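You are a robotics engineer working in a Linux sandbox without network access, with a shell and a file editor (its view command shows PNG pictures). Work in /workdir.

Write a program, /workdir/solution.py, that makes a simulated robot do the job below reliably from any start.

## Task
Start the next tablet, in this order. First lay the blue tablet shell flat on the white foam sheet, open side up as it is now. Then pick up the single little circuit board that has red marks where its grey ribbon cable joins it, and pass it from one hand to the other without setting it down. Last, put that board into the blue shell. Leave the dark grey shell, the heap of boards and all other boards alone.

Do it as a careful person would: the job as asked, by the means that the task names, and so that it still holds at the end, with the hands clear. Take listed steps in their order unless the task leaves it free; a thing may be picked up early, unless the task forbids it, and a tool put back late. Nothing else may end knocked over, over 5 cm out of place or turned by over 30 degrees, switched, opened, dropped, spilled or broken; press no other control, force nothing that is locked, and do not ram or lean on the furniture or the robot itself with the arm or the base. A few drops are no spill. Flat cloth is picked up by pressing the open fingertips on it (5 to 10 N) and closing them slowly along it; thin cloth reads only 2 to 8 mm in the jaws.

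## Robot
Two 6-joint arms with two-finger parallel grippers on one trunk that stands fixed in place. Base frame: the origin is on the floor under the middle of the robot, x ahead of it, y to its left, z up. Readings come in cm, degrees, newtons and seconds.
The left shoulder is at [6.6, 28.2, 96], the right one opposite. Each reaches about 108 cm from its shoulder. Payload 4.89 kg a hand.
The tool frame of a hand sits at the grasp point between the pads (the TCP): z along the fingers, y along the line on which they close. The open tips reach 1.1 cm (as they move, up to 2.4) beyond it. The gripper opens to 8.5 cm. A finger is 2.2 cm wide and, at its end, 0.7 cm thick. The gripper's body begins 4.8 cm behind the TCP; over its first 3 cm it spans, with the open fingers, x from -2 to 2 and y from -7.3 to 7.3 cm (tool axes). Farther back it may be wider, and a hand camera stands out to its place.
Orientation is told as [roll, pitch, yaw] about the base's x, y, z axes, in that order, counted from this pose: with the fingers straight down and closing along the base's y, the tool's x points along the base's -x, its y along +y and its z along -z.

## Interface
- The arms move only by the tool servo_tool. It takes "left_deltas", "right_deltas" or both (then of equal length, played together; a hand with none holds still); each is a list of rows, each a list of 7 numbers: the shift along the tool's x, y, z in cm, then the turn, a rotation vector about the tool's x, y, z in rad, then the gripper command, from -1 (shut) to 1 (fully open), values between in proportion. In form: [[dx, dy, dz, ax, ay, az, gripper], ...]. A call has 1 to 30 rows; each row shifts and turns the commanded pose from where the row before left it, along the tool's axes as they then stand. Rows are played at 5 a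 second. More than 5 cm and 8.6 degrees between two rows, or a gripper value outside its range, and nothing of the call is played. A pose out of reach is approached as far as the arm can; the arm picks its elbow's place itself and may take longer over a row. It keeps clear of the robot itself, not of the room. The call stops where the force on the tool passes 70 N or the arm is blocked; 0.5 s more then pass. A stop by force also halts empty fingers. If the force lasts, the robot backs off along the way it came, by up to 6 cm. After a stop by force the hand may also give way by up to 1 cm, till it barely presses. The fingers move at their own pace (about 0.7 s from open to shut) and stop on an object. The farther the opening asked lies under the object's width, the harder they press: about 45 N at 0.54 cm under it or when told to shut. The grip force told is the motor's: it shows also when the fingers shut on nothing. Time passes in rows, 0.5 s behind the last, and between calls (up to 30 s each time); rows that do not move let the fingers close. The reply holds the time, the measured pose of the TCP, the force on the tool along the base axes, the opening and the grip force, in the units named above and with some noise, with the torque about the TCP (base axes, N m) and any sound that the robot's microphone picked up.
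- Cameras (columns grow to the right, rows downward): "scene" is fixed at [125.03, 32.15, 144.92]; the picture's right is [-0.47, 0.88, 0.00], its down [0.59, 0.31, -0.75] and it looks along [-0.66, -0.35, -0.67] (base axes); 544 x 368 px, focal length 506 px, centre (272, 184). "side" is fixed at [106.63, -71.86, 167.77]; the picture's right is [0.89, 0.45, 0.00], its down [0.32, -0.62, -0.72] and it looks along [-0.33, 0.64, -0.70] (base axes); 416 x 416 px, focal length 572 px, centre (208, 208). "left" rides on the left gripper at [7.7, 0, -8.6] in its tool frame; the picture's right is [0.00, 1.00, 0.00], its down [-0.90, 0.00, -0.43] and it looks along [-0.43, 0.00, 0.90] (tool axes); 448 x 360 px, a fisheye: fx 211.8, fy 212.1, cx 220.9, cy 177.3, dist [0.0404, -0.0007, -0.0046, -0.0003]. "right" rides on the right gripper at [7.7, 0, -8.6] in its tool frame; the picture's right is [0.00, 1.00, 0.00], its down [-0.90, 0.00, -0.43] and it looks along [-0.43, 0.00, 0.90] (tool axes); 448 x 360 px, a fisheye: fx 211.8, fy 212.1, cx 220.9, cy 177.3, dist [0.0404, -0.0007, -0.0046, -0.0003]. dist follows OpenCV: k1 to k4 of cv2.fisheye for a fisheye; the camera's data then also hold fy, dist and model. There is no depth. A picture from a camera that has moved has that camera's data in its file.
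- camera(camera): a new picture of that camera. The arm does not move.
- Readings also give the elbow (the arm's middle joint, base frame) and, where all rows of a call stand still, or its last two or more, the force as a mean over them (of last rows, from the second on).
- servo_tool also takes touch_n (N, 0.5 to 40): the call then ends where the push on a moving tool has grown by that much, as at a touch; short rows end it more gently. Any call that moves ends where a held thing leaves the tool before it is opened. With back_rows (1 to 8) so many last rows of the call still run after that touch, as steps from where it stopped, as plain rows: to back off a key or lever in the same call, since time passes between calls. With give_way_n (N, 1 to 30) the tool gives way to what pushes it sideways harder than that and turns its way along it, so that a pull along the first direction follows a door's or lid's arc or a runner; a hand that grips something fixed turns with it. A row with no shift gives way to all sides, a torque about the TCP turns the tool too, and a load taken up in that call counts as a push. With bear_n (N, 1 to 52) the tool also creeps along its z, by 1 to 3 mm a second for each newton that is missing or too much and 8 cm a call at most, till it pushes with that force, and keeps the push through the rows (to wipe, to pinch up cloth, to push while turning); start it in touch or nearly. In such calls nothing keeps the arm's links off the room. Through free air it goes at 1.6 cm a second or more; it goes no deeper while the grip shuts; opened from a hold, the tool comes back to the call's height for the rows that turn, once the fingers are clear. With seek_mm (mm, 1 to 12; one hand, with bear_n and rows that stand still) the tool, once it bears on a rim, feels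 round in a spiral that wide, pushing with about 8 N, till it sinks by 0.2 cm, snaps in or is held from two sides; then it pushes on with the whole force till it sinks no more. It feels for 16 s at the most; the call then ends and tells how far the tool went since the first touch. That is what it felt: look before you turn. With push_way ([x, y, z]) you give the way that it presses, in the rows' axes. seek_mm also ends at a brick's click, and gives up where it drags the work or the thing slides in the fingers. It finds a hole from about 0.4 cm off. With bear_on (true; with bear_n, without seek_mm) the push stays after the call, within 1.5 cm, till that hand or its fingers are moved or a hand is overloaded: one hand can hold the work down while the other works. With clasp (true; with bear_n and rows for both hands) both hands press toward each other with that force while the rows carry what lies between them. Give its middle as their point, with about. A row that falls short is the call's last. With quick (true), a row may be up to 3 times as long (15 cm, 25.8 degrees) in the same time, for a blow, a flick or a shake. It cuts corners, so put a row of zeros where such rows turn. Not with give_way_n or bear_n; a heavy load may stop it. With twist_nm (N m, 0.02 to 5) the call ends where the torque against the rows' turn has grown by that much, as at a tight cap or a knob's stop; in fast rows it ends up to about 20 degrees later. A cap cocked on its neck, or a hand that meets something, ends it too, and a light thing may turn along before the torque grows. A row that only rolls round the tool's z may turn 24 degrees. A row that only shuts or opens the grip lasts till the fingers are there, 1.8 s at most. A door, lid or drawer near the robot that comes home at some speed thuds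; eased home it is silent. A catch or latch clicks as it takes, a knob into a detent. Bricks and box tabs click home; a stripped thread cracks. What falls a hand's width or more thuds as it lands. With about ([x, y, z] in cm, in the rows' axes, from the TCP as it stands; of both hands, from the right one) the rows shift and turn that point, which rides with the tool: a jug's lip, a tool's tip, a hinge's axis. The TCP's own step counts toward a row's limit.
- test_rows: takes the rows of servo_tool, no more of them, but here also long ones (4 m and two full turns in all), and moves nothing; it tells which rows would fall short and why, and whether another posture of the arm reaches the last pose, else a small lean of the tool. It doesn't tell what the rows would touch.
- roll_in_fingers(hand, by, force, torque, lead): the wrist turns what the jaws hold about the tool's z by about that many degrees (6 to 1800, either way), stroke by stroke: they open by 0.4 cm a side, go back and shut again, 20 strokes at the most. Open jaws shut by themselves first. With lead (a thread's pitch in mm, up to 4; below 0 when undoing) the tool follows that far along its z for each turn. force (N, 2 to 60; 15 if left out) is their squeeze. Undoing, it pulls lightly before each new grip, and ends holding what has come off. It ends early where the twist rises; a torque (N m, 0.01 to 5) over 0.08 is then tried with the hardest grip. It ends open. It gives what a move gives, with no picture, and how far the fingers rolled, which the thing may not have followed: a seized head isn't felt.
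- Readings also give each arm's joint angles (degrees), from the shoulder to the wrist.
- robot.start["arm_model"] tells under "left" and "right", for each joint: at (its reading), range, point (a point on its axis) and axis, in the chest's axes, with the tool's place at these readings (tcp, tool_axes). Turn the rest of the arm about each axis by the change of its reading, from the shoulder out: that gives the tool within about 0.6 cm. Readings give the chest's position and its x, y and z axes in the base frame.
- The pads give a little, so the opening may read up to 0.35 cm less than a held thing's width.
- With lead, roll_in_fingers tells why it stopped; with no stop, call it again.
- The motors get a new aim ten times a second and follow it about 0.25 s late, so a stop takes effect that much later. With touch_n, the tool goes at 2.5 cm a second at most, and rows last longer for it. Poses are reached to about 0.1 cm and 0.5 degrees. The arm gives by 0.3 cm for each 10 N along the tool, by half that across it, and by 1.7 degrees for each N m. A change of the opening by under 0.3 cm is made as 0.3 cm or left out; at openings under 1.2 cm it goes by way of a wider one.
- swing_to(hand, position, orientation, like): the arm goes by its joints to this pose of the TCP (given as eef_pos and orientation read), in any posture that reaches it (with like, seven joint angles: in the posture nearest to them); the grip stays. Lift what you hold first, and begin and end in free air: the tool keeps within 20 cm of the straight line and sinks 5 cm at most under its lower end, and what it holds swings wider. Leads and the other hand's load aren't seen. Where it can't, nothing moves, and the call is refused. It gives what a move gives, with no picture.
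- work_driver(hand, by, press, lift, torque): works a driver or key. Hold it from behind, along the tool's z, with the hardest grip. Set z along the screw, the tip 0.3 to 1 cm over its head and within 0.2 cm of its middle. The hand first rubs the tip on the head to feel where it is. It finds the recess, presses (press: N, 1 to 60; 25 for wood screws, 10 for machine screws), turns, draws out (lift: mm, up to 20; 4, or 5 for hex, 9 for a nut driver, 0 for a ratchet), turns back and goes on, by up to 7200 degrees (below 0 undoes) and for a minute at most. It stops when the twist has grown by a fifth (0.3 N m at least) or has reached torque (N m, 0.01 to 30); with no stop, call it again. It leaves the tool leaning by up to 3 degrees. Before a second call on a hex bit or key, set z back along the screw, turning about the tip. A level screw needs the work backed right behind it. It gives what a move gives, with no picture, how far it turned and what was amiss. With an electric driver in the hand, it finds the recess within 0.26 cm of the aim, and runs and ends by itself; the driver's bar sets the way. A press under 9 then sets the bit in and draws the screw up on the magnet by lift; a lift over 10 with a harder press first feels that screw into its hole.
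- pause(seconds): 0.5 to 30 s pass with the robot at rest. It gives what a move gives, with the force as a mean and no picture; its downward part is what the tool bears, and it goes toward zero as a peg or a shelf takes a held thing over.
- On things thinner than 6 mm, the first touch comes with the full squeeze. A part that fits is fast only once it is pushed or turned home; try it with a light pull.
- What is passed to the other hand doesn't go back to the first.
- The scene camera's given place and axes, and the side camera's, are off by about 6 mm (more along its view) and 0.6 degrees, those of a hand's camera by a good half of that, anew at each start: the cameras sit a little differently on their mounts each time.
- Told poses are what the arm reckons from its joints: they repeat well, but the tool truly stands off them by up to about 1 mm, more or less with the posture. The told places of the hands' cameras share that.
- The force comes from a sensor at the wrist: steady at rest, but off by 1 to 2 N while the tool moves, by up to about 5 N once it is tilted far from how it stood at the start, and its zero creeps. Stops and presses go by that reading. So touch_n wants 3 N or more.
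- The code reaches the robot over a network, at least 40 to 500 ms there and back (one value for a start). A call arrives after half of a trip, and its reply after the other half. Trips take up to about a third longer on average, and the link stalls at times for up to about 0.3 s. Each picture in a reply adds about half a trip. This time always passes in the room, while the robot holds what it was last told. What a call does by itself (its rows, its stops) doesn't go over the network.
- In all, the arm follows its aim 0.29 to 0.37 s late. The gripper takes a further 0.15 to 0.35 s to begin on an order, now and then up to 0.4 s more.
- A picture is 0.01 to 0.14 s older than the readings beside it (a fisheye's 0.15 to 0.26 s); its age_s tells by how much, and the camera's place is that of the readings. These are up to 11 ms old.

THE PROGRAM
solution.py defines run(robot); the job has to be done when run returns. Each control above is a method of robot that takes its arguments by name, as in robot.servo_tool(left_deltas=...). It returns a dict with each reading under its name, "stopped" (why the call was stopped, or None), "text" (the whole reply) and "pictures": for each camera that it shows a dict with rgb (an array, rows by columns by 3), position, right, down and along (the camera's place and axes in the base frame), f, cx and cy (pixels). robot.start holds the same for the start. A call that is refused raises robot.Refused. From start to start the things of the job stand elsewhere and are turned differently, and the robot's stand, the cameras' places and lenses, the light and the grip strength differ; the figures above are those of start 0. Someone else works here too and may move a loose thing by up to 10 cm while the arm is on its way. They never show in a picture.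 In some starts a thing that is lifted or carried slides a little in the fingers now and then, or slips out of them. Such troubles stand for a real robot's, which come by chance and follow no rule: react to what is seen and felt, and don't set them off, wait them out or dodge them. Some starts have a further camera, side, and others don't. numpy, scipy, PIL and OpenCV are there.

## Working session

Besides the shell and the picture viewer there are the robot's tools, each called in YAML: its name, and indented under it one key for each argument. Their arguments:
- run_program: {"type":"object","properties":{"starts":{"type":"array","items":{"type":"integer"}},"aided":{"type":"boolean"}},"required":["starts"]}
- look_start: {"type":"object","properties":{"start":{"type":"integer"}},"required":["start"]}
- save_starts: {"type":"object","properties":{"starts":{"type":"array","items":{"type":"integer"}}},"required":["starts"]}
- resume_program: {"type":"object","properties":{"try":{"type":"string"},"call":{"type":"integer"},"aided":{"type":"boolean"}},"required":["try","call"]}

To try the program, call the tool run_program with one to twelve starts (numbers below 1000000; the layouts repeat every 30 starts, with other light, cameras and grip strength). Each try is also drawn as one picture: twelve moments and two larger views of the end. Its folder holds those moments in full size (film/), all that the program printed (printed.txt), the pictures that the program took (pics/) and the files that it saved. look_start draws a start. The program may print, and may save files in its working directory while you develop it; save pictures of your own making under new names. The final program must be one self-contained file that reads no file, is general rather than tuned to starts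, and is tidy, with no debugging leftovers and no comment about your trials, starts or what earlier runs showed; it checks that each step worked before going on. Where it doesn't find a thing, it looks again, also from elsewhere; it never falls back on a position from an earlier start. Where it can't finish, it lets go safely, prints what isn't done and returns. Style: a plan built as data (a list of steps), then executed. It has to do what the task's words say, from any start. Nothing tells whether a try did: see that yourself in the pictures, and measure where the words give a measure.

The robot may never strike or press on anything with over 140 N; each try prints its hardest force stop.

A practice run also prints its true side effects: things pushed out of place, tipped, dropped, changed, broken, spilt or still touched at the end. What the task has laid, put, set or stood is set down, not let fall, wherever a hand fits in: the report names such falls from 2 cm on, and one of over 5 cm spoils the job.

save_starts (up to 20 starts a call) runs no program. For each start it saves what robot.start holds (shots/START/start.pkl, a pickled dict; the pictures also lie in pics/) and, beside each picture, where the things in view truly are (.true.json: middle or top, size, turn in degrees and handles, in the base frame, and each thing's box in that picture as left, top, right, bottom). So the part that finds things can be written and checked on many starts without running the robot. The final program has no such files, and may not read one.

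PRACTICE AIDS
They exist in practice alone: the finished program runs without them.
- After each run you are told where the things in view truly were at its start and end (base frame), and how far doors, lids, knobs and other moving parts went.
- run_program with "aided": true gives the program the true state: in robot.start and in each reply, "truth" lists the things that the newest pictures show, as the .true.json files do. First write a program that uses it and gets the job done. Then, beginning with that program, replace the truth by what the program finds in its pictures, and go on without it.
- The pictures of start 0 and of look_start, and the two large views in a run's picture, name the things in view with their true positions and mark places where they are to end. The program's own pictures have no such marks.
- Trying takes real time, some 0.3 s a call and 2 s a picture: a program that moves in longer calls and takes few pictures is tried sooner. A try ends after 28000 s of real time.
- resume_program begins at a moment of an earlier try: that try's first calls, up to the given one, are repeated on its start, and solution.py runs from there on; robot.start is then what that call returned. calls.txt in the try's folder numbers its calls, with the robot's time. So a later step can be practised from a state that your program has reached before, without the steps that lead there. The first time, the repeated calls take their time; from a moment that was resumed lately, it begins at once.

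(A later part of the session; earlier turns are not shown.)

View /workdir/runs/012_start1/film.png

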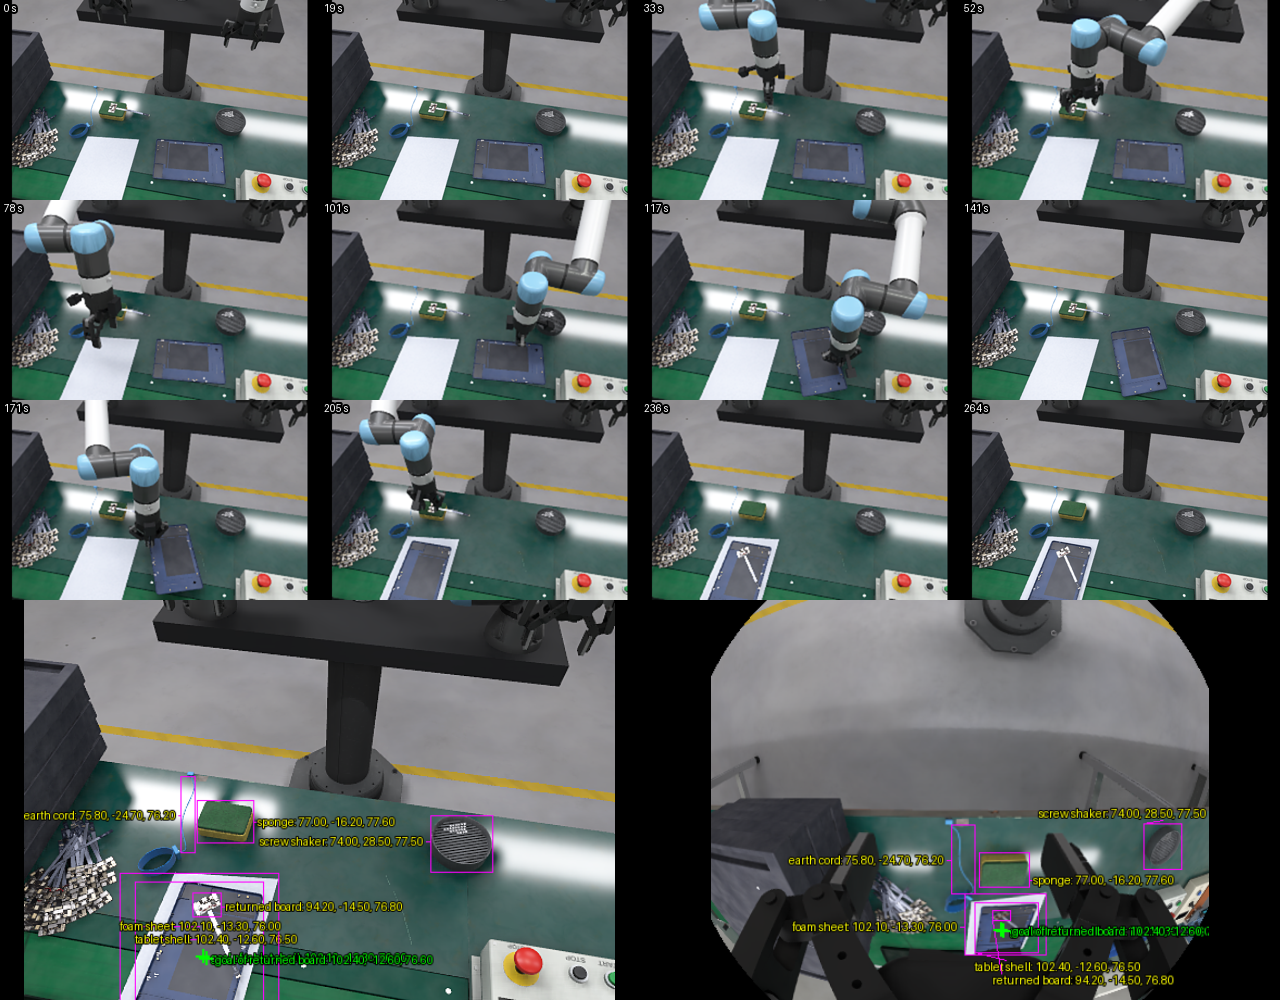

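run_program:
  starts: [7,8,9,10,11,12,13,14,15,16,17,18]
  aided: true

```text
start 7: the program ran to its end; ended at 179 s after 83 calls; force stops 0; side effects: none; picture: runs/013_start7/film.png
truly, at the start (base frame, cm): tablet shell middle [88.8, 9.4, 76.4], turned 104.0 degrees; foam sheet middle [102.1, -13.3, 76.0], its own corners [[86.8, -3.6, 76.1], [88.9, -22.3, 76.1], [117.4, -23.0, 75.8], [115.3, -4.2, 75.8]], 100% lying open; returned board middle [77.0, -16.0, 79.4], turned 90.0 degrees; ribbon cable middle [77.0, -11.4, 79.2], turned to 2.0 degrees (shut 0.0, open 120.0); sponge middle [77.0, -16.0, 77.6]; earth cord middle [75.8, -24.7, 76.2]; steel bracket middle [79.9, -52.4, 96.6], turned -115.0 degrees; ribbon cable middle [77.0, -4.9, 78.5], turned to 8.3 degrees (shut 0.0, open 120.0); strap snap middle [85.2, -23.2, 77.0], turned 134.0 degrees; screw shaker middle [74.0, 28.5, 77.5], turned -70.0 degrees; wrist strap middle [87.8, -25.9, 77.1], its own corners [[85.4, -23.7, 76.1], [85.7, -23.4, 76.1], [85.7, -23.4, 78.2], [85.5, -23.7, 78.2]], 17% lying open; tweezer leg middle [76.5, -57.4, 96.9], turned to -0.0 degrees (shut 0.0, open 3.0); ribbon cable middle [85.4, -38.8, 77.5], turned to -8.6 degrees (shut 0.0, open 120.0); tweezers middle [76.8, -57.4, 96.9], turned -56.0 degrees; ribbon cable middle [82.4, -42.6, 76.7], turned to -0.7 degrees (shut 0.0, open 120.0); ribbon cable middle [83.6, -40.8, 76.1], turned to -0.9 degrees (shut 0.0, open 120.0)
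truly, at the end (base frame, cm): tablet shell middle [102.4, -12.2, 76.5], turned 89.0 degrees; foam sheet middle [102.1, -13.2, 76.0], its own corners [[86.9, -3.5, 76.1], [88.9, -22.3, 76.1], [117.4, -23.0, 75.8], [115.4, -4.2, 75.8]], 100% lying open; returned board middle [94.4, -14.4, 76.6], turned 29.0 degrees; screw shaker middle [74.0, 28.5, 77.5], turned -70.0 degrees; earth cord middle [75.8, -24.7, 76.2]; sponge middle [77.0, -16.0, 77.6]
truly, parts that move: ribbon cable turns from 0 (shut) to 120 (open) degrees: 2 at the start, 2 to 2.1 on the way, 2.1 at the end; ribbon cable turns from 0 (shut) to 120 (open) degrees: 8.3 at the start, 8.3 to 8.8 on the way, 8.8 at the end; tweezer leg turns from 0 (shut) to 3 (open) degrees: -0 at the start, -0 to -0 on the way, -0 at the end; ribbon cable turns from 0 (shut) to 120 (open) degrees: -8.6 at the start, -8.6 to -8.6 on the way, -8.6 at the end; ribbon cable turns from 0 (shut) to 120 (open) degrees: -0.7 at the start, -0.7 to -0.7 on the way, -0.7 at the end; ribbon cable turns from 0 (shut) to 120 (open) degrees: -0.9 at the start, -0.9 to -0.9 on the way, -0.9 at the end; emergency stop slides from 0 (shut) to 6 (open) mm: 0 at the start, 0 to 0 on the way, 0 at the end; belt stop button slides from 0 (shut) to 4 (open) mm: -0 at the start, -0 to -0 on the way, -0 at the end
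Done: the shell lies on the foam, and the board, passed from hand to hand, lies in the shell.

start 8: the program ran to its end; ended at 197 s after 84 calls; force stops 0; side effects: none; picture: runs/013_start8/film.png
truly, at the start (base frame, cm): tablet shell middle [85.9, 13.3, 76.4], turned 66.0 degrees; foam sheet middle [97.1, -8.3, 76.0], its own corners [[81.8, 1.4, 76.1], [83.9, -17.3, 76.1], [112.4, -18.0, 75.8], [110.3, 0.8, 75.8]], 100% lying open; returned board middle [72.0, -11.0, 79.4], turned 90.0 degrees; earth cord middle [70.8, -19.7, 76.2]; steel bracket middle [74.9, -47.4, 96.6], turned -115.0 degrees; sponge middle [72.0, -11.0, 77.6]; ribbon cable middle [72.0, -6.4, 79.2], turned to 2.0 degrees (shut 0.0, open 120.0); tweezer leg middle [71.5, -52.4, 96.9], turned to -0.0 degrees (shut 0.0, open 3.0); strap snap middle [80.2, -18.2, 77.0], turned 134.0 degrees; screw shaker middle [69.0, 33.5, 77.5], turned -70.0 degrees; tweezers middle [71.8, -52.4, 96.9], turned -56.0 degrees; ribbon cable middle [80.4, -33.8, 77.5], turned to -8.6 degrees (shut 0.0, open 120.0); wrist strap middle [82.8, -20.9, 77.1], its own corners [[80.4, -18.7, 76.1], [80.7, -18.4, 76.1], [80.7, -18.4, 78.2], [80.5, -18.7, 78.2]], 17% lying open; ribbon cable middle [77.4, -37.6, 76.7], turned to -0.7 degrees (shut 0.0, open 120.0); ribbon cable middle [78.6, -35.8, 76.1], turned to -0.9 degrees (shut 0.0, open 120.0); emergency stop middle [93.1, 41.5, 84.6], slid to 0.0 (shut 0.0, open 0.6)
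truly, at the end (base frame, cm): tablet shell middle [96.8, -7.9, 76.5], turned 91.0 degrees; foam sheet middle [97.1, -8.3, 76.0], its own corners [[81.9, 1.4, 76.1], [83.9, -17.3, 76.1], [112.4, -18.0, 75.8], [110.3, 0.8, 75.8]], 100% lying open; returned board middle [92.1, -9.1, 76.5], turned 15.0 degrees; steel bracket middle [74.9, -47.4, 96.6], turned -115.0 degrees; screw shaker middle [69.0, 33.5, 77.5], turned -70.0 degrees; tweezer leg middle [71.5, -52.4, 96.9], turned to -0.0 degrees (shut 0.0, open 3.0); tweezers middle [71.8, -52.4, 96.9], turned -56.0 degrees; earth cord middle [70.8, -19.7, 76.2]; sponge middle [72.0, -10.9, 77.6]; cover tray middle [74.0, -58.2, 94.4], turned 91.0 degrees; ribbon cable middle [77.4, -37.6, 76.7], turned to -0.7 degrees (shut 0.0, open 120.0); ribbon cable middle [77.2, -38.6, 76.1], turned to -0.4 degrees (shut 0.0, open 120.0); ribbon cable middle [80.4, -33.8, 77.5], turned to -8.6 degrees (shut 0.0, open 120.0); ribbon cable middle [78.6, -35.8, 76.1], turned to -0.9 degrees (shut 0.0, open 120.0); strap snap middle [80.2, -18.2, 77.0], turned 134.0 degrees; ribbon cable middle [79.1, -37.9, 76.8], turned to -3.1 degrees (shut 0.0, open 120.0)
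truly, parts that move: ribbon cable turns from 0 (shut) to 120 (open) degrees: 2 at the start, 2 to 2.3 on the way, 2.3 at the end; tweezer leg turns from 0 (shut) to 3 (open) degrees: -0 at the start, -0 to -0 on the way, -0 at the end; ribbon cable turns from 0 (shut) to 120 (open) degrees: -8.6 at the start, -8.6 to -8.6 on the way, -8.6 at the end; ribbon cable turns from 0 (shut) to 120 (open) degrees: -0.7 at the start, -0.7 to -0.7 on the way, -0.7 at the end; ribbon cable turns from 0 (shut) to 120 (open) degrees: -0.9 at the start, -0.9 to -0.9 on the way, -0.9 at the end; emergency stop slides from 0 (shut) to 6 (open) mm: 0 at the start, 0 to 0 on the way, 0 at the end; belt stop button slides from 0 (shut) to 4 (open) mm: -0 at the start, -0 to -0 on the way, -0 at the end; belt start button slides from 0 (shut) to 4 (open) mm: -0 at the start, -0 to -0 on the way, -0 at the end
Done: the shell lies on the foam, and the board, passed from hand to hand, lies in the shell.

start 9: the program ran to its end; ended at 214 s after 85 calls; force stops 0; side effects: none; picture: runs/013_start9/film.png
truly, at the start (base frame, cm): tablet shell middle [62.9, 16.6, 76.4], turned -17.0 degrees; foam sheet middle [92.1, -3.3, 76.0], its own corners [[76.8, 6.4, 76.1], [78.9, -12.3, 76.1], [107.4, -12.9, 75.8], [105.3, 5.8, 75.8]], 100% lying open; returned board middle [67.0, -6.0, 79.4], turned 90.0 degrees; screw shaker middle [64.0, 38.5, 77.5], turned -70.0 degrees; steel bracket middle [69.9, -42.4, 96.6], turned -115.0 degrees; emergency stop middle [88.1, 46.5, 84.6], slid to 0.0 (shut 0.0, open 0.6); earth cord middle [65.8, -14.7, 76.2]; tweezer leg middle [66.5, -47.4, 96.9], turned to -0.0 degrees (shut 0.0, open 3.0); sponge middle [67.0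, -6.0, 77.6]; tweezers middle [66.8, -47.3, 96.9], turned -56.0 degrees; ribbon cable middle [67.0, -1.4, 79.2], turned to 2.0 degrees (shut 0.0, open 120.0); belt stop button middle [87.5, 54.7, 82.2], slid to -0.0 (shut 0.0, open 0.4); strap snap middle [75.2, -13.1, 77.0], turned 134.0 degrees; belt start button middle [87.5, 59.7, 82.2], slid to -0.0 (shut 0.0, open 0.4); ribbon cable middle [75.4, -28.8, 77.5], turned to -8.6 degrees (shut 0.0, open 120.0); ribbon cable middle [67.0, 5.1, 78.5], turned to 8.3 degrees (shut 0.0, open 120.0)
truly, at the end (base frame, cm): tablet shell middle [92.3, -2.9, 76.5], turned -91.0 degrees; foam sheet middle [92.1, -3.3, 76.0], its own corners [[76.8, 6.4, 76.1], [78.9, -12.3, 76.1], [107.4, -12.9, 75.8], [105.3, 5.8, 75.8]], 100% lying open; returned board middle [88.0, -3.7, 76.5], turned 15.0 degrees; tweezer leg middle [66.5, -47.4, 96.9], turned to -0.0 degrees (shut 0.0, open 3.0); tweezers middle [66.8, -47.3, 96.9], turned -56.0 degrees; screw shaker middle [64.0, 38.5, 77.5], turned -70.0 degrees; cover tray middle [69.0, -53.2, 94.4], turned 91.0 degrees; earth cord middle [65.8, -14.7, 76.2]; foam tray middle [69.4, -53.5, 90.3], turned -89.0 degrees; ribbon cable middle [72.4, -32.6, 76.7], turned to -0.7 degrees (shut 0.0, open 120.0); ribbon cable middle [72.2, -33.6, 76.1], turned to -0.4 degrees (shut 0.0, open 120.0); ribbon cable middle [75.4, -28.8, 77.5], turned to -8.6 degrees (shut 0.0, open 120.0); ribbon cable middle [73.7, -33.8, 76.8], turned to -2.8 degrees (shut 0.0, open 120.0); ribbon cable middle [73.7, -30.8, 76.1], turned to -0.9 degrees (shut 0.0, open 120.0); ribbon cable middle [74.1, -32.8, 76.8], turned to -3.1 degrees (shut 0.0, open 120.0); sponge middle [67.0, -5.8, 77.6]
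truly, parts that move: emergency stop slides from 0 (shut) to 6 (open) mm: 0 at the start, 0 to 0 on the way, 0 at the end; tweezer leg turns from 0 (shut) to 3 (open) degrees: -0 at the start, -0 to -0 on the way, -0 at the end; ribbon cable turns from 0 (shut) to 120 (open) degrees: 2 at the start, 2 to 2.2 on the way, 2.2 at the end; belt stop button slides from 0 (shut) to 4 (open) mm: -0 at the start, -0 to -0 on the way, -0 at the end; belt start button slides from 0 (shut) to 4 (open) mm: -0 at the start, -0 to -0 on the way, -0 at the end; ribbon cable turns from 0 (shut) to 120 (open) degrees: -8.6 at the start, -8.6 to -8.6 on the way, -8.6 at the end; ribbon cable turns from 0 (shut) to 120 (open) degrees: 8.3 at the start, 8.3 to 8.8 on the way, 8.8 at the end; ribbon cable turns from 0 (shut) to 120 (open) degrees: -0.7 at the start, -0.7 to -0.7 on the way, -0.7 at the end
Done: the shell lies on the foam, and the board, passed from hand to hand, lies in the shell.

start 10: the program ran to its end; ended at 182 s after 84 calls; force stops 0; side effects: none; picture: runs/013_start10/film.png
truly, at the start (base frame, cm): tablet shell middle [79.2, 16.1, 76.4], turned -82.0 degrees; foam sheet middle [97.1, -8.3, 76.0], its own corners [[81.8, 1.4, 76.1], [83.9, -17.3, 76.1], [112.4, -18.0, 75.8], [110.3, 0.8, 75.8]], 100% lying open; returned board middle [72.0, -11.0, 79.4], turned 90.0 degrees; earth cord middle [70.8, -19.7, 76.2]; sponge middle [72.0, -11.0, 77.6]; strap snap middle [80.2, -18.2, 77.0], turned 134.0 degrees; ribbon cable middle [72.0, -6.4, 79.2], turned to 2.0 degrees (shut 0.0, open 120.0); wrist strap middle [82.8, -20.9, 77.1], its own corners [[80.4, -18.7, 76.1], [80.7, -18.4, 76.1], [80.7, -18.4, 78.2], [80.5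, -18.7, 78.2]], 17% lying open; steel bracket middle [74.9, -47.4, 96.6], turned -115.0 degrees; ribbon cable middle [80.4, -33.8, 77.5], turned to -8.6 degrees (shut 0.0, open 120.0); ribbon cable middle [78.6, -35.8, 76.1], turned to -0.9 degrees (shut 0.0, open 120.0); ribbon cable middle [77.4, -37.6, 76.7], turned to -0.7 degrees (shut 0.0, open 120.0); ribbon cable middle [81.9, -33.9, 76.2], turned to 0.5 degrees (shut 0.0, open 120.0); ribbon cable middle [83.5, -34.3, 77.2], turned to -3.5 degrees (shut 0.0, open 120.0); ribbon cable middle [79.1, -37.9, 76.8], turned to -3.1 degrees (shut 0.0, open 120.0); ribbon cable middle [83.4, -35.0, 77.4], turned to -2.5 degrees (shut 0.0, open 120.0)
truly, at the end (base frame, cm): tablet shell middle [97.1, -8.1, 76.5], turned -90.0 degrees; foam sheet middle [97.1, -8.3, 76.0], its own corners [[81.8, 1.4, 76.1], [83.9, -17.3, 76.1], [112.4, -17.9, 75.8], [110.3, 0.8, 75.8]], 100% lying open; returned board middle [92.7, -9.1, 76.5], turned 16.0 degrees; steel bracket middle [74.9, -47.4, 96.6], turned -115.0 degrees; screw shaker middle [69.0, 33.5, 77.5], turned -70.0 degrees; tweezers middle [71.8, -52.4, 96.9], turned -56.0 degrees; earth cord middle [70.8, -19.7, 76.2]; sponge middle [72.0, -11.0, 77.6]; cover tray middle [74.0, -58.2, 94.4], turned 91.0 degrees; ribbon cable middle [77.4, -37.6, 76.7], turned to -0.7 degrees (shut 0.0, open 120.0); ribbon cable middle [77.2, -38.6, 76.1], turned to -0.4 degrees (shut 0.0, open 120.0); ribbon cable middle [80.4, -33.8, 77.5], turned to -8.6 degrees (shut 0.0, open 120.0); ribbon cable middle [78.6, -35.8, 76.1], turned to -0.9 degrees (shut 0.0, open 120.0); strap snap middle [80.2, -18.2, 77.0], turned 134.0 degrees; ribbon cable middle [79.1, -37.9, 76.8],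 turned to -3.1 degrees (shut 0.0, open 120.0); ribbon cable middle [78.7, -38.8, 76.8], turned to -2.8 degrees (shut 0.0, open 120.0)
truly, parts that move: ribbon cable turns from 0 (shut) to 120 (open) degrees: 2 at the start, 2 to 2.1 on the way, 2.1 at the end; ribbon cable turns from 0 (shut) to 120 (open) degrees: -8.6 at the start, -8.6 to -8.6 on the way, -8.6 at the end; ribbon cable turns from 0 (shut) to 120 (open) degrees: -0.9 at the start, -0.9 to -0.9 on the way, -0.9 at the end; ribbon cable turns from 0 (shut) to 120 (open) degrees: -0.7 at the start, -0.7 to -0.7 on the way, -0.7 at the end; ribbon cable turns from 0 (shut) to 120 (open) degrees: 0.5 at the start, 0.5 to 0.5 on the way, 0.5 at the end; ribbon cable turns from 0 (shut) to 120 (open) degrees: -3.5 at the start, -3.5 to -3.5 on the way, -3.5 at the end; ribbon cable turns from 0 (shut) to 120 (open) degrees: -3.1 at the start, -3.1 to -3.1 on the way, -3.1 at the end; ribbon cable turns from 0 (shut) to 120 (open) degrees: -2.5 at the start, -2.5 to -2.5 on the way, -2.5 at the end
Done: the shell lies on the foam, and the board, passed from hand to hand, lies in the shell.

start 11: the program ran to its end; ended at 427 s after 184 calls; force stops 0; side effects: none; picture: runs/013_start11/film.png
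truly, at the start (base frame, cm): tablet shell middle [71.3, 3.3, 76.4], turned 176.0 degrees; foam sheet middle [97.1, -13.3, 76.0], its own corners [[81.8, -3.6, 76.1], [83.9, -22.3, 76.1], [112.4, -23.0, 75.8], [110.3, -4.2, 75.8]], 100% lying open; returned board middle [72.0, -16.0, 79.4], turned 90.0 degrees; steel bracket middle [74.9, -52.4, 96.6], turned -115.0 degrees; screw shaker middle [69.0, 28.5, 77.5], turned -70.0 degrees; tweezer leg middle [71.5, -57.4, 96.9], turned to -0.0 degrees (shut 0.0, open 3.0); earth cord middle [70.8, -24.7, 76.2]; tweezers middle [71.8, -57.4, 96.9], turned -56.0 degrees; sponge middle [72.0, -16.0, 77.6]; ribbon cable middle [72.0, -11.4, 79.2], turned to 2.0 degrees (shut 0.0, open 120.0); strap snap middle [80.2, -23.2, 77.0], turned 134.0 degrees; ribbon cable middle [80.4, -38.8, 77.5], turned to -8.6 degrees (shut 0.0, open 120.0); ribbon cable middle [77.4, -42.6, 76.7], turned to -0.7 degrees (shut 0.0, open 120.0); ribbon cable middle [78.6, -40.8, 76.1], turned to -0.9 degrees (shut 0.0, open 120.0); wrist strap middle [82.8, -25.9, 77.1], its own corners [[80.4, -23.7, 76.1], [80.7, -23.4, 76.1], [80.7, -23.4, 78.2], [80.5, -23.7, 78.2]], 17% lying open; ribbon cable middle [77.2, -43.6, 76.1], turned to -0.4 degrees (shut 0.0, open 120.0)
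truly, at the end (base frame, cm): tablet shell middle [98.0, -12.7, 76.5], turned -89.0 degrees; foam sheet middle [97.1, -13.3, 76.0], its own corners [[81.8, -3.6, 76.1], [83.9, -22.4, 76.1], [112.4, -23.0, 75.8], [110.3, -4.2, 75.8]], 100% lying open; returned board middle [93.5, -13.7, 76.5], turned 23.0 degrees; screw shaker middle [69.0, 28.5, 77.5], turned -70.0 degrees; earth cord middle [70.8, -24.7, 76.2]; sponge middle [72.0, -16.3, 77.6]; tweezer leg middle [71.5, -57.4, 96.9], turned to -0.0 degrees (shut 0.0, open 3.0); tweezers middle [71.8, -57.4, 96.9], turned -56.0 degrees; strap snap middle [80.2, -23.2, 77.0], turned 134.0 degrees; ribbon cable middle [77.4, -42.6, 76.7], turned to -0.7 degrees (shut 0.0, open 120.0); ribbon cable middle [80.4, -38.8, 77.5], turned to -8.6 degrees (shut 0.0, open 120.0); wrist strap middle [82.8, -25.9, 77.1], its own corners [[80.4, -23.7, 76.1], [80.7, -23.4, 76.1], [80.7, -23.4, 78.2], [80.5, -23.7, 78.2]], 17% lying open; ribbon cable middle [78.6, -40.8, 76.1], turned to -0.9 degrees (shut 0.0, open 120.0); ribbon cable middle [77.2, -43.6, 76.1], turned to -0.4 degrees (shut 0.0, open 120.0); ribbon cable middle [79.1, -42.9, 76.8], turned to -3.1 degrees (shut 0.0, open 120.0); ribbon cable middle [78.7, -43.8, 76.8], turned to -2.8 degrees (shut 0.0, open 120.0)
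truly, parts that move: tweezer leg turns from 0 (shut) to 3 (open) degrees: -0 at the start, -0 to -0 on the way, -0 at the end; ribbon cable turns from 0 (shut) to 120 (open) degrees: 2 at the start, 2 to 2 on the way, 2 at the end; ribbon cable turns from 0 (shut) to 120 (open) degrees: -8.6 at the start, -8.6 to -8.6 on the way, -8.6 at the end; ribbon cable turns from 0 (shut) to 120 (open) degrees: -0.7 at the start, -0.7 to -0.7 on the way, -0.7 at the end; ribbon cable turns from 0 (shut) to 120 (open) degrees: -0.9 at the start, -0.9 to -0.9 on the way, -0.9 at the end; ribbon cable turns from 0 (shut) to 120 (open) degrees: -0.4 at the start, -0.4 to -0.4 on the way, -0.4 at the end; emergency stop slides from 0 (shut) to 6 (open) mm: 0 at the start, 0 to 0 on the way, 0 at the end; ribbon cable turns from 0 (shut) to 120 (open) degrees: 8.3 at the start, 8.3 to 8.8 on the way, 8.8 at the end
Trying to lay the shell on the foam: the blue shell is not where it was expected.
Trying to lay the shell on the foam: the right arm stopped: stopped in row 15 (right hand): the held thing left the tool; the commanded pose is now the measured one.
Trying to lay the shell on the foam: the right arm stopped: stopped in row 30 (right hand): the held thing left the tool; the commanded pose is now the measured one.
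Trying to pick up the board: the right arm stopped: stopped in row 8 (right hand): the held thing left the tool; the commanded pose is now the measured one.
Done: the shell lies on the foam, and the board, passed from hand to hand, lies in the shell.

start 12: the program ran to its end; ended at 301 s after 134 calls; force stops 0; side effects: none; picture: runs/013_start12/film.png
truly, at the start (base frame, cm): tablet shell middle [64.7, 5.1, 76.4], turned 157.0 degrees; foam sheet middle [92.1, -13.3, 76.0], its own corners [[76.8, -3.6, 76.1], [78.9, -22.3, 76.1], [107.4, -23.0, 75.8], [105.3, -4.2, 75.8]], 100% lying open; returned board middle [67.0, -16.0, 79.4], turned 90.0 degrees; screw shaker middle [64.0, 28.5, 77.5], turned -70.0 degrees; ribbon cable middle [67.0, -11.4, 79.2], turned to 2.0 degrees (shut 0.0, open 120.0); sponge middle [67.0, -16.0, 77.6]; earth cord middle [65.8, -24.7, 76.2]; ribbon cable middle [67.0, -4.9, 78.5], turned to 8.3 degrees (shut 0.0, open 120.0); strap snap middle [75.2, -23.2, 77.0], turned 134.0 degrees; wrist strap middle [77.8, -25.9, 77.1], its own corners [[75.4, -23.7, 76.1], [75.7, -23.4, 76.1], [75.7, -23.4, 78.2], [75.5, -23.7, 78.2]], 17% lying open; steel bracket middle [69.9, -52.4, 96.6], turned -115.0 degrees; emergency stop middle [88.1, 36.5, 84.6], slid to 0.0 (shut 0.0, open 0.6); ribbon cable middle [75.4, -38.8, 77.5], turned to -8.6 degrees (shut 0.0, open 120.0); ribbon cable middle [72.4, -42.6, 76.7], turned to -0.7 degrees (shut 0.0, open 120.0); ribbon cable middle [73.6, -40.8, 76.1], turned to -0.9 degrees (shut 0.0, open 120.0); ribbon cable middle [72.2, -43.6, 76.1], turned to -0.4 degrees (shut 0.0, open 120.0)
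truly, at the end (base frame, cm): tablet shell middle [93.1, -13.0, 76.5], turned -90.0 degrees; foam sheet middle [92.1, -13.3, 76.0], its own corners [[76.8, -3.6, 76.1], [78.9, -22.3, 76.1], [107.4, -23.0, 75.8], [105.3, -4.2, 75.8]], 100% lying open; returned board middle [88.6, -14.1, 76.5], turned 16.0 degrees; screw shaker middle [64.0, 28.5, 77.5], turned -70.0 degrees; earth cord middle [65.8, -24.7, 76.2]; steel bracket middle [69.9, -52.4, 96.6], turned -115.0 degrees; sponge middle [67.0, -16.3, 77.6]; tweezer leg middle [66.5, -57.4, 96.9], turned to -0.0 degrees (shut 0.0, open 3.0); tweezers middle [66.8, -57.4, 96.9], turned -56.0 degrees; strap snap middle [75.2, -23.2, 77.0], turned 134.0 degrees; wrist strap middle [77.8, -25.9, 77.1], its own corners [[75.4, -23.7, 76.1], [75.7, -23.4, 76.1], [75.7, -23.4, 78.2], [75.5, -23.7, 78.2]], 17% lying open; ribbon cable middle [75.4, -38.8, 77.5], turned to -8.6 degrees (shut 0.0, open 120.0); ribbon cable middle [72.4, -42.6, 76.7], turned to -0.7 degrees (shut 0.0, open 120.0); ribbon cable middle [73.6, -40.8, 76.1], turned to -0.9 degrees (shut 0.0, open 120.0); ribbon cable middle [72.2, -43.6, 76.1], turned to -0.4 degrees (shut 0.0, open 120.0); ribbon cable middle [74.1, -42.9, 76.8], turned to -3.1 degrees (shut 0.0, open 120.0)
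truly, parts that move: ribbon cable turns from 0 (shut) to 120 (open) degrees: 2 at the start, 2 to 2 on the way, 2 at the end; ribbon cable turns from 0 (shut) to 120 (open) degrees: 8.3 at the start, 8.3 to 8.7 on the way, 8.7 at the end; emergency stop slides from 0 (shut) to 6 (open) mm: 0 at the start, 0 to 0 on the way, 0 at the end; ribbon cable turns from 0 (shut) to 120 (open) degrees: -8.6 at the start, -8.6 to -8.6 on the way, -8.6 at the end; ribbon cable turns from 0 (shut) to 120 (open) degrees: -0.7 at the start, -0.7 to -0.7 on the way, -0.7 at the end; ribbon cable turns from 0 (shut) to 120 (open) degrees: -0.9 at the start, -0.9 to -0.9 on the way, -0.9 at the end; ribbon cable turns from 0 (shut) to 120 (open) degrees: -0.4 at the start, -0.4 to -0.4 on the way, -0.4 at the end; tweezer leg turns from 0 (shut) to 3 (open) degrees: -0 at the start, -0 to -0 on the way, -0 at the end
Trying to lay the shell on the foam: the right arm stopped: stopped in row 16 (right hand): the held thing left the tool; the commanded pose is now the measured one.
Trying to lay the shell on the foam: the right arm stopped: stopped in row 1 (right hand): the held thing left the tool; the commanded pose is now the measured one.
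Done: the shell lies on the foam, and the board, passed from hand to hand, lies in the shell.

start 13: the program ran to its end; ended at 192 s after 85 calls; force stops 0; side effects: none; picture: runs/013_start13/film.png
truly, at the start (base frame, cm): tablet shell middle [77.4, 9.4, 76.4], turned -87.0 degrees; foam sheet middle [102.1, -8.3, 76.0], its own corners [[86.8, 1.4, 76.1], [88.9, -17.3, 76.1], [117.4, -18.0, 75.8], [115.3, 0.8, 75.8]], 100% lying open; returned board middle [77.0, -11.0, 79.4], turned 90.0 degrees; earth cord middle [75.8, -19.7, 76.2]; screw shaker middle [74.0, 33.5, 77.5], turned -70.0 degrees; sponge middle [77.0, -11.0, 77.6]; ribbon cable middle [77.0, -6.4, 79.2], turned to 2.0 degrees (shut 0.0, open 120.0); tweezer leg middle [76.5, -52.4, 96.9], turned to -0.0 degrees (shut 0.0, open 3.0); tweezers middle [76.8, -52.4, 96.9], turned -56.0 degrees; strap snap middle [85.2, -18.2, 77.0], turned 134.0 degrees; ribbon cable middle [85.4, -33.8, 77.5], turned to -8.6 degrees (shut 0.0, open 120.0); ribbon cable middle [82.4, -37.6, 76.7], turned to -0.7 degrees (shut 0.0, open 120.0); wrist strap middle [87.8, -20.9, 77.1], its own corners [[85.4, -18.7, 76.1], [85.7, -18.4, 76.1], [85.7, -18.4, 78.2], [85.5, -18.7, 78.2]], 17% lying open; ribbon cable middle [83.6, -35.8, 76.1], turned to -0.9 degrees (shut 0.0, open 120.0); ribbon cable middle [82.2, -38.6, 76.1], turned to -0.4 degrees (shut 0.0, open 120.0); ribbon cable middle [77.0, 0.1, 78.5], turned to 8.3 degrees (shut 0.0, open 120.0)
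truly, at the end (base frame, cm): tablet shell middle [102.2, -7.8, 76.5], turned -91.0 degrees; foam sheet middle [102.1, -8.3, 76.0], its own corners [[86.8, 1.4, 76.1], [88.9, -17.3, 76.1], [117.4, -17.9, 75.8], [115.3, 0.8, 75.8]], 100% lying open; returned board middle [96.2, -8.6, 76.5], turned 22.0 degrees; screw shaker middle [74.0, 33.5, 77.5], turned -70.0 degrees; earth cord middle [75.8, -19.7, 76.2]; sponge middle [77.0, -11.0, 77.6]; cover tray middle [79.0, -58.2, 94.4], turned 91.0 degrees
truly, parts that move: ribbon cable turns from 0 (shut) to 120 (open) degrees: 2 at the start, 2 to 2.1 on the way, 2.1 at the end; tweezer leg turns from 0 (shut) to 3 (open) degrees: -0 at the start, -0 to -0 on the way, -0 at the end; ribbon cable turns from 0 (shut) to 120 (open) degrees: -8.6 at the start, -8.6 to -8.6 on the way, -8.6 at the end; ribbon cable turns from 0 (shut) to 120 (open) degrees: -0.7 at the start, -0.7 to -0.7 on the way, -0.7 at the end; ribbon cable turns from 0 (shut) to 120 (open) degrees: -0.9 at the start, -0.9 to -0.9 on the way, -0.9 at the end; ribbon cable turns from 0 (shut) to 120 (open) degrees: -0.4 at the start, -0.4 to -0.4 on the way, -0.4 at the end; ribbon cable turns from 0 (shut) to 120 (open) degrees: 8.3 at the start, 8.3 to 8.8 on the way, 8.8 at the end; emergency stop slides from 0 (shut) to 6 (open) mm: 0 at the start, 0 to 0 on the way, 0 at the end
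Done: the shell lies on the foam, and the board, passed from hand to hand, lies in the shell.

start 14: the program ran to its end; ended at 187 s after 85 calls; force stops 0; side effects: none; picture: runs/013_start14/film.png
truly, at the start (base frame, cm): tablet shell middle [64.3, 9.4, 76.4], turned -15.0 degrees; foam sheet middle [92.1, -8.3, 76.0], its own corners [[76.8, 1.4, 76.1], [78.9, -17.3, 76.1], [107.4, -18.0, 75.8], [105.3, 0.8, 75.8]], 100% lying open; returned board middle [67.0, -11.0, 79.4], turned 90.0 degrees; ribbon cable middle [67.0, -6.4, 79.2], turned to 2.0 degrees (shut 0.0, open 120.0); sponge middle [67.0, -11.0, 77.6]; earth cord middle [65.8, -19.7, 76.2]; screw shaker middle [64.0, 33.5, 77.5], turned -70.0 degrees; strap snap middle [75.2, -18.2, 77.0], turned 134.0 degrees; ribbon cable middle [67.0, 0.1, 78.5], turned to 8.3 degrees (shut 0.0, open 120.0); wrist strap middle [77.8, -20.9, 77.1], its own corners [[75.4, -18.7, 76.1], [75.7, -18.4, 76.1], [75.7, -18.4, 78.2], [75.5, -18.7, 78.2]], 17% lying open; steel bracket middle [69.9, -47.4, 96.6], turned -115.0 degrees; ribbon cable middle [75.4, -33.8, 77.5], turned to -8.6 degrees (shut 0.0, open 120.0); ribbon cable middle [73.6, -35.8, 76.1], turned to -0.9 degrees (shut 0.0, open 120.0); ribbon cable middle [72.4, -37.6, 76.7], turned to -0.7 degrees (shut 0.0, open 120.0); tweezer leg middle [66.5, -52.4, 96.9], turned to -0.0 degrees (shut 0.0, open 3.0); ribbon cable middle [76.9, -33.9, 76.2], turned to 0.5 degrees (shut 0.0, open 120.0)
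truly, at the end (base frame, cm): tablet shell middle [92.6, -7.3, 76.5], turned -91.0 degrees; foam sheet middle [92.1, -8.3, 76.0], its own corners [[76.8, 1.4, 76.1], [78.9, -17.3, 76.1], [107.4, -17.9, 75.8], [105.3, 0.8, 75.8]], 100% lying open; returned board middle [88.1, -8.1, 76.5], turned 13.0 degrees; steel bracket middle [69.9, -47.4, 96.6], turned -115.0 degrees; screw shaker middle [64.0, 33.5, 77.5], turned -70.0 degrees; tweezer leg middle [66.5, -52.4, 96.9], turned to -0.0 degrees (shut 0.0, open 3.0); tweezers middle [66.8, -52.4, 96.9], turned -56.0 degrees; earth cord middle [65.8, -19.7, 76.2]; sponge middle [67.0, -11.3, 77.6]; ribbon cable middle [72.4, -37.6, 76.7], turned to -0.7 degrees (shut 0.0, open 120.0); ribbon cable middle [75.4, -33.8, 77.5], turned to -8.6 degrees (shut 0.0, open 120.0); cover tray middle [69.0, -58.2, 94.4], turned 91.0 degrees; strap snap middle [75.2, -18.2, 77.0], turned 134.0 degrees; ribbon cable middle [72.2, -38.6, 76.1], turned to -0.4 degrees (shut 0.0, open 120.0); ribbon cable middle [73.6, -35.8, 76.1], turned to -0.9 degrees (shut 0.0, open 120.0); ribbon cable middle [74.1, -37.9, 76.8], turned to -3.1 degrees (shut 0.0, open 120.0)
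truly, parts that move: ribbon cable turns from 0 (shut) to 120 (open) degrees: 2 at the start, 2 to 2.1 on the way, 2.1 at the end; ribbon cable turns from 0 (shut) to 120 (open) degrees: 8.3 at the start, 8.3 to 8.8 on the way, 8.8 at the end; ribbon cable turns from 0 (shut) to 120 (open) degrees: -8.6 at the start, -8.6 to -8.6 on the way, -8.6 at the end; ribbon cable turns from 0 (shut) to 120 (open) degrees: -0.9 at the start, -0.9 to -0.9 on the way, -0.9 at the end; ribbon cable turns from 0 (shut) to 120 (open) degrees: -0.7 at the start, -0.7 to -0.7 on the way, -0.7 at the end; tweezer leg turns from 0 (shut) to 3 (open) degrees: -0 at the start, -0 to -0 on the way, -0 at the end; ribbon cable turns from 0 (shut) to 120 (open) degrees: 0.5 at the start, 0.5 to 0.5 on the way, 0.5 at the end; ribbon cable turns from 0 (shut) to 120 (open) degrees: -0.4 at the start, -0.4 to -0.4 on the way, -0.4 at the end
Done: the shell lies on the foam, and the board, passed from hand to hand, lies in the shell.

start 15: the program ran to its end; ended at 194 s after 84 calls; force stops 0; side effects: none; picture: runs/013_start15/film.png
truly, at the start (base frame, cm): tablet shell middle [80.6, 15.6, 76.4], turned 91.0 degrees; foam sheet middle [102.1, -8.3, 76.0], its own corners [[86.8, 1.4, 76.1], [88.9, -17.3, 76.1], [117.4, -18.0, 75.8], [115.3, 0.8, 75.8]], 100% lying open; returned board middle [77.0, -11.0, 79.4], turned 90.0 degrees; screw shaker middle [74.0, 33.5, 77.5], turned -70.0 degrees; earth cord middle [75.8, -19.7, 76.2]; ribbon cable middle [77.0, -6.4, 79.2], turned to 2.0 degrees (shut 0.0, open 120.0); sponge middle [77.0, -11.0, 77.6]; ribbon cable middle [77.0, 0.1, 78.5], turned to 8.3 degrees (shut 0.0, open 120.0); emergency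 stop middle [98.1, 41.5, 84.6], slid to 0.0 (shut 0.0, open 0.6); steel bracket middle [79.9, -47.4, 96.6], turned -115.0 degrees; strap snap middle [85.2, -18.2, 77.0], turned 134.0 degrees; tweezer leg middle [76.5, -52.4, 96.9], turned to -0.0 degrees (shut 0.0, open 3.0); wrist strap middle [87.8, -20.9, 77.1], its own corners [[85.4, -18.7, 76.1], [85.7, -18.4, 76.1], [85.7, -18.4, 78.2], [85.5, -18.7, 78.2]], 17% lying open; belt stop button middle [97.5, 49.7, 82.2], slid to -0.0 (shut 0.0, open 0.4); tweezers middle [76.8, -52.4, 96.9], turned -56.0 degrees; ribbon cable middle [82.4, -37.6, 76.7], turned to -0.7 degrees (shut 0.0, open 120.0)
truly, at the end (base frame, cm): tablet shell middle [102.4, -7.7, 76.5], turned 90.0 degrees; foam sheet middle [102.1, -8.3, 76.0], its own corners [[86.8, 1.4, 76.1], [88.9, -17.4, 76.1], [117.4, -18.0, 75.8], [115.3, 0.8, 75.8]], 100% lying open; returned board middle [96.2, -8.6, 76.6], turned 22.0 degrees; steel bracket middle [79.9, -47.4, 96.6], turned -115.0 degrees; screw shaker middle [74.0, 33.5, 77.5], turned -70.0 degrees; tweezer leg middle [76.5, -52.4, 96.9], turned to -0.0 degrees (shut 0.0, open 3.0); tweezers middle [76.8, -52.4, 96.9], turned -56.0 degrees; earth cord middle [75.8, -19.7, 76.2]; sponge middle [77.0, -11.0, 77.6]; cover tray middle [79.0, -58.2, 94.4], turned 91.0 degrees
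truly, parts that move: ribbon cable turns from 0 (shut) to 120 (open) degrees: 2 at the start, 2 to 2 on the way, 2 at the end; ribbon cable turns from 0 (shut) to 120 (open) degrees: 8.3 at the start, 8.3 to 8.7 on the way, 8.7 at the end; emergency stop slides from 0 (shut) to 6 (open) mm: 0 at the start, 0 to 0 on the way, 0 at the end; tweezer leg turns from 0 (shut) to 3 (open) degrees: -0 at the start, -0 to -0 on the way, -0 at the end; belt stop button slides from 0 (shut) to 4 (open) mm: -0 at the start, -0 to -0 on the way, -0 at the end; ribbon cable turns from 0 (shut) to 120 (open) degrees: -0.7 at the start, -0.7 to -0.7 on the way, -0.7 at the end; ribbon cable turns from 0 (shut) to 120 (open) degrees: 2 at the start, 2 to 2 on the way, 2 at the end; ribbon cable turns from 0 (shut) to 120 (open) degrees: -8.6 at the start, -8.6 to -8.6 on the way, -8.6 at the end
Done: the shell lies on the foam, and the board, passed from hand to hand, lies in the shell.

start 16: the program ran to its end; ended at 181 s after 84 calls; force stops 0; side effects: none; picture: runs/013_start16/film.png
truly, at the start (base frame, cm): tablet shell middle [63.4, 17.5, 76.4], turned 88.0 degrees; foam sheet middle [92.1, -3.3, 76.0], its own corners [[76.8, 6.4, 76.1], [78.9, -12.3, 76.1], [107.4, -13.0, 75.8], [105.3, 5.8, 75.8]], 100% lying open; returned board middle [67.0, -6.0, 79.4], turned 90.0 degrees; earth cord middle [65.8, -14.7, 76.2]; sponge middle [67.0, -6.0, 77.6]; ribbon cable middle [67.0, -1.4, 79.2], turned to 2.0 degrees (shut 0.0, open 120.0); screw shaker middle [64.0, 38.5, 77.5], turned -70.0 degrees; steel bracket middle [69.9, -42.4, 96.6], turned -115.0 degrees; strap snap middle [75.2, -13.2, 77.0], turned 134.0 degrees; ribbon cable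 middle [67.0, 5.1, 78.5], turned to 8.3 degrees (shut 0.0, open 120.0); wrist strap middle [77.8, -15.9, 77.1], its own corners [[75.4, -13.7, 76.1], [75.7, -13.4, 76.1], [75.7, -13.4, 78.2], [75.5, -13.7, 78.2]], 17% lying open; tweezer leg middle [66.5, -47.4, 96.9], turned to -0.0 degrees (shut 0.0, open 3.0); ribbon cable middle [75.4, -28.8, 77.5], turned to -8.6 degrees (shut 0.0, open 120.0); ribbon cable middle [72.4, -32.6, 76.7], turned to -0.7 degrees (shut 0.0, open 120.0); ribbon cable middle [73.6, -30.8, 76.1], turned to -0.9 degrees (shut 0.0, open 120.0); tweezers middle [66.8, -47.4, 96.9], turned -56.0 degrees
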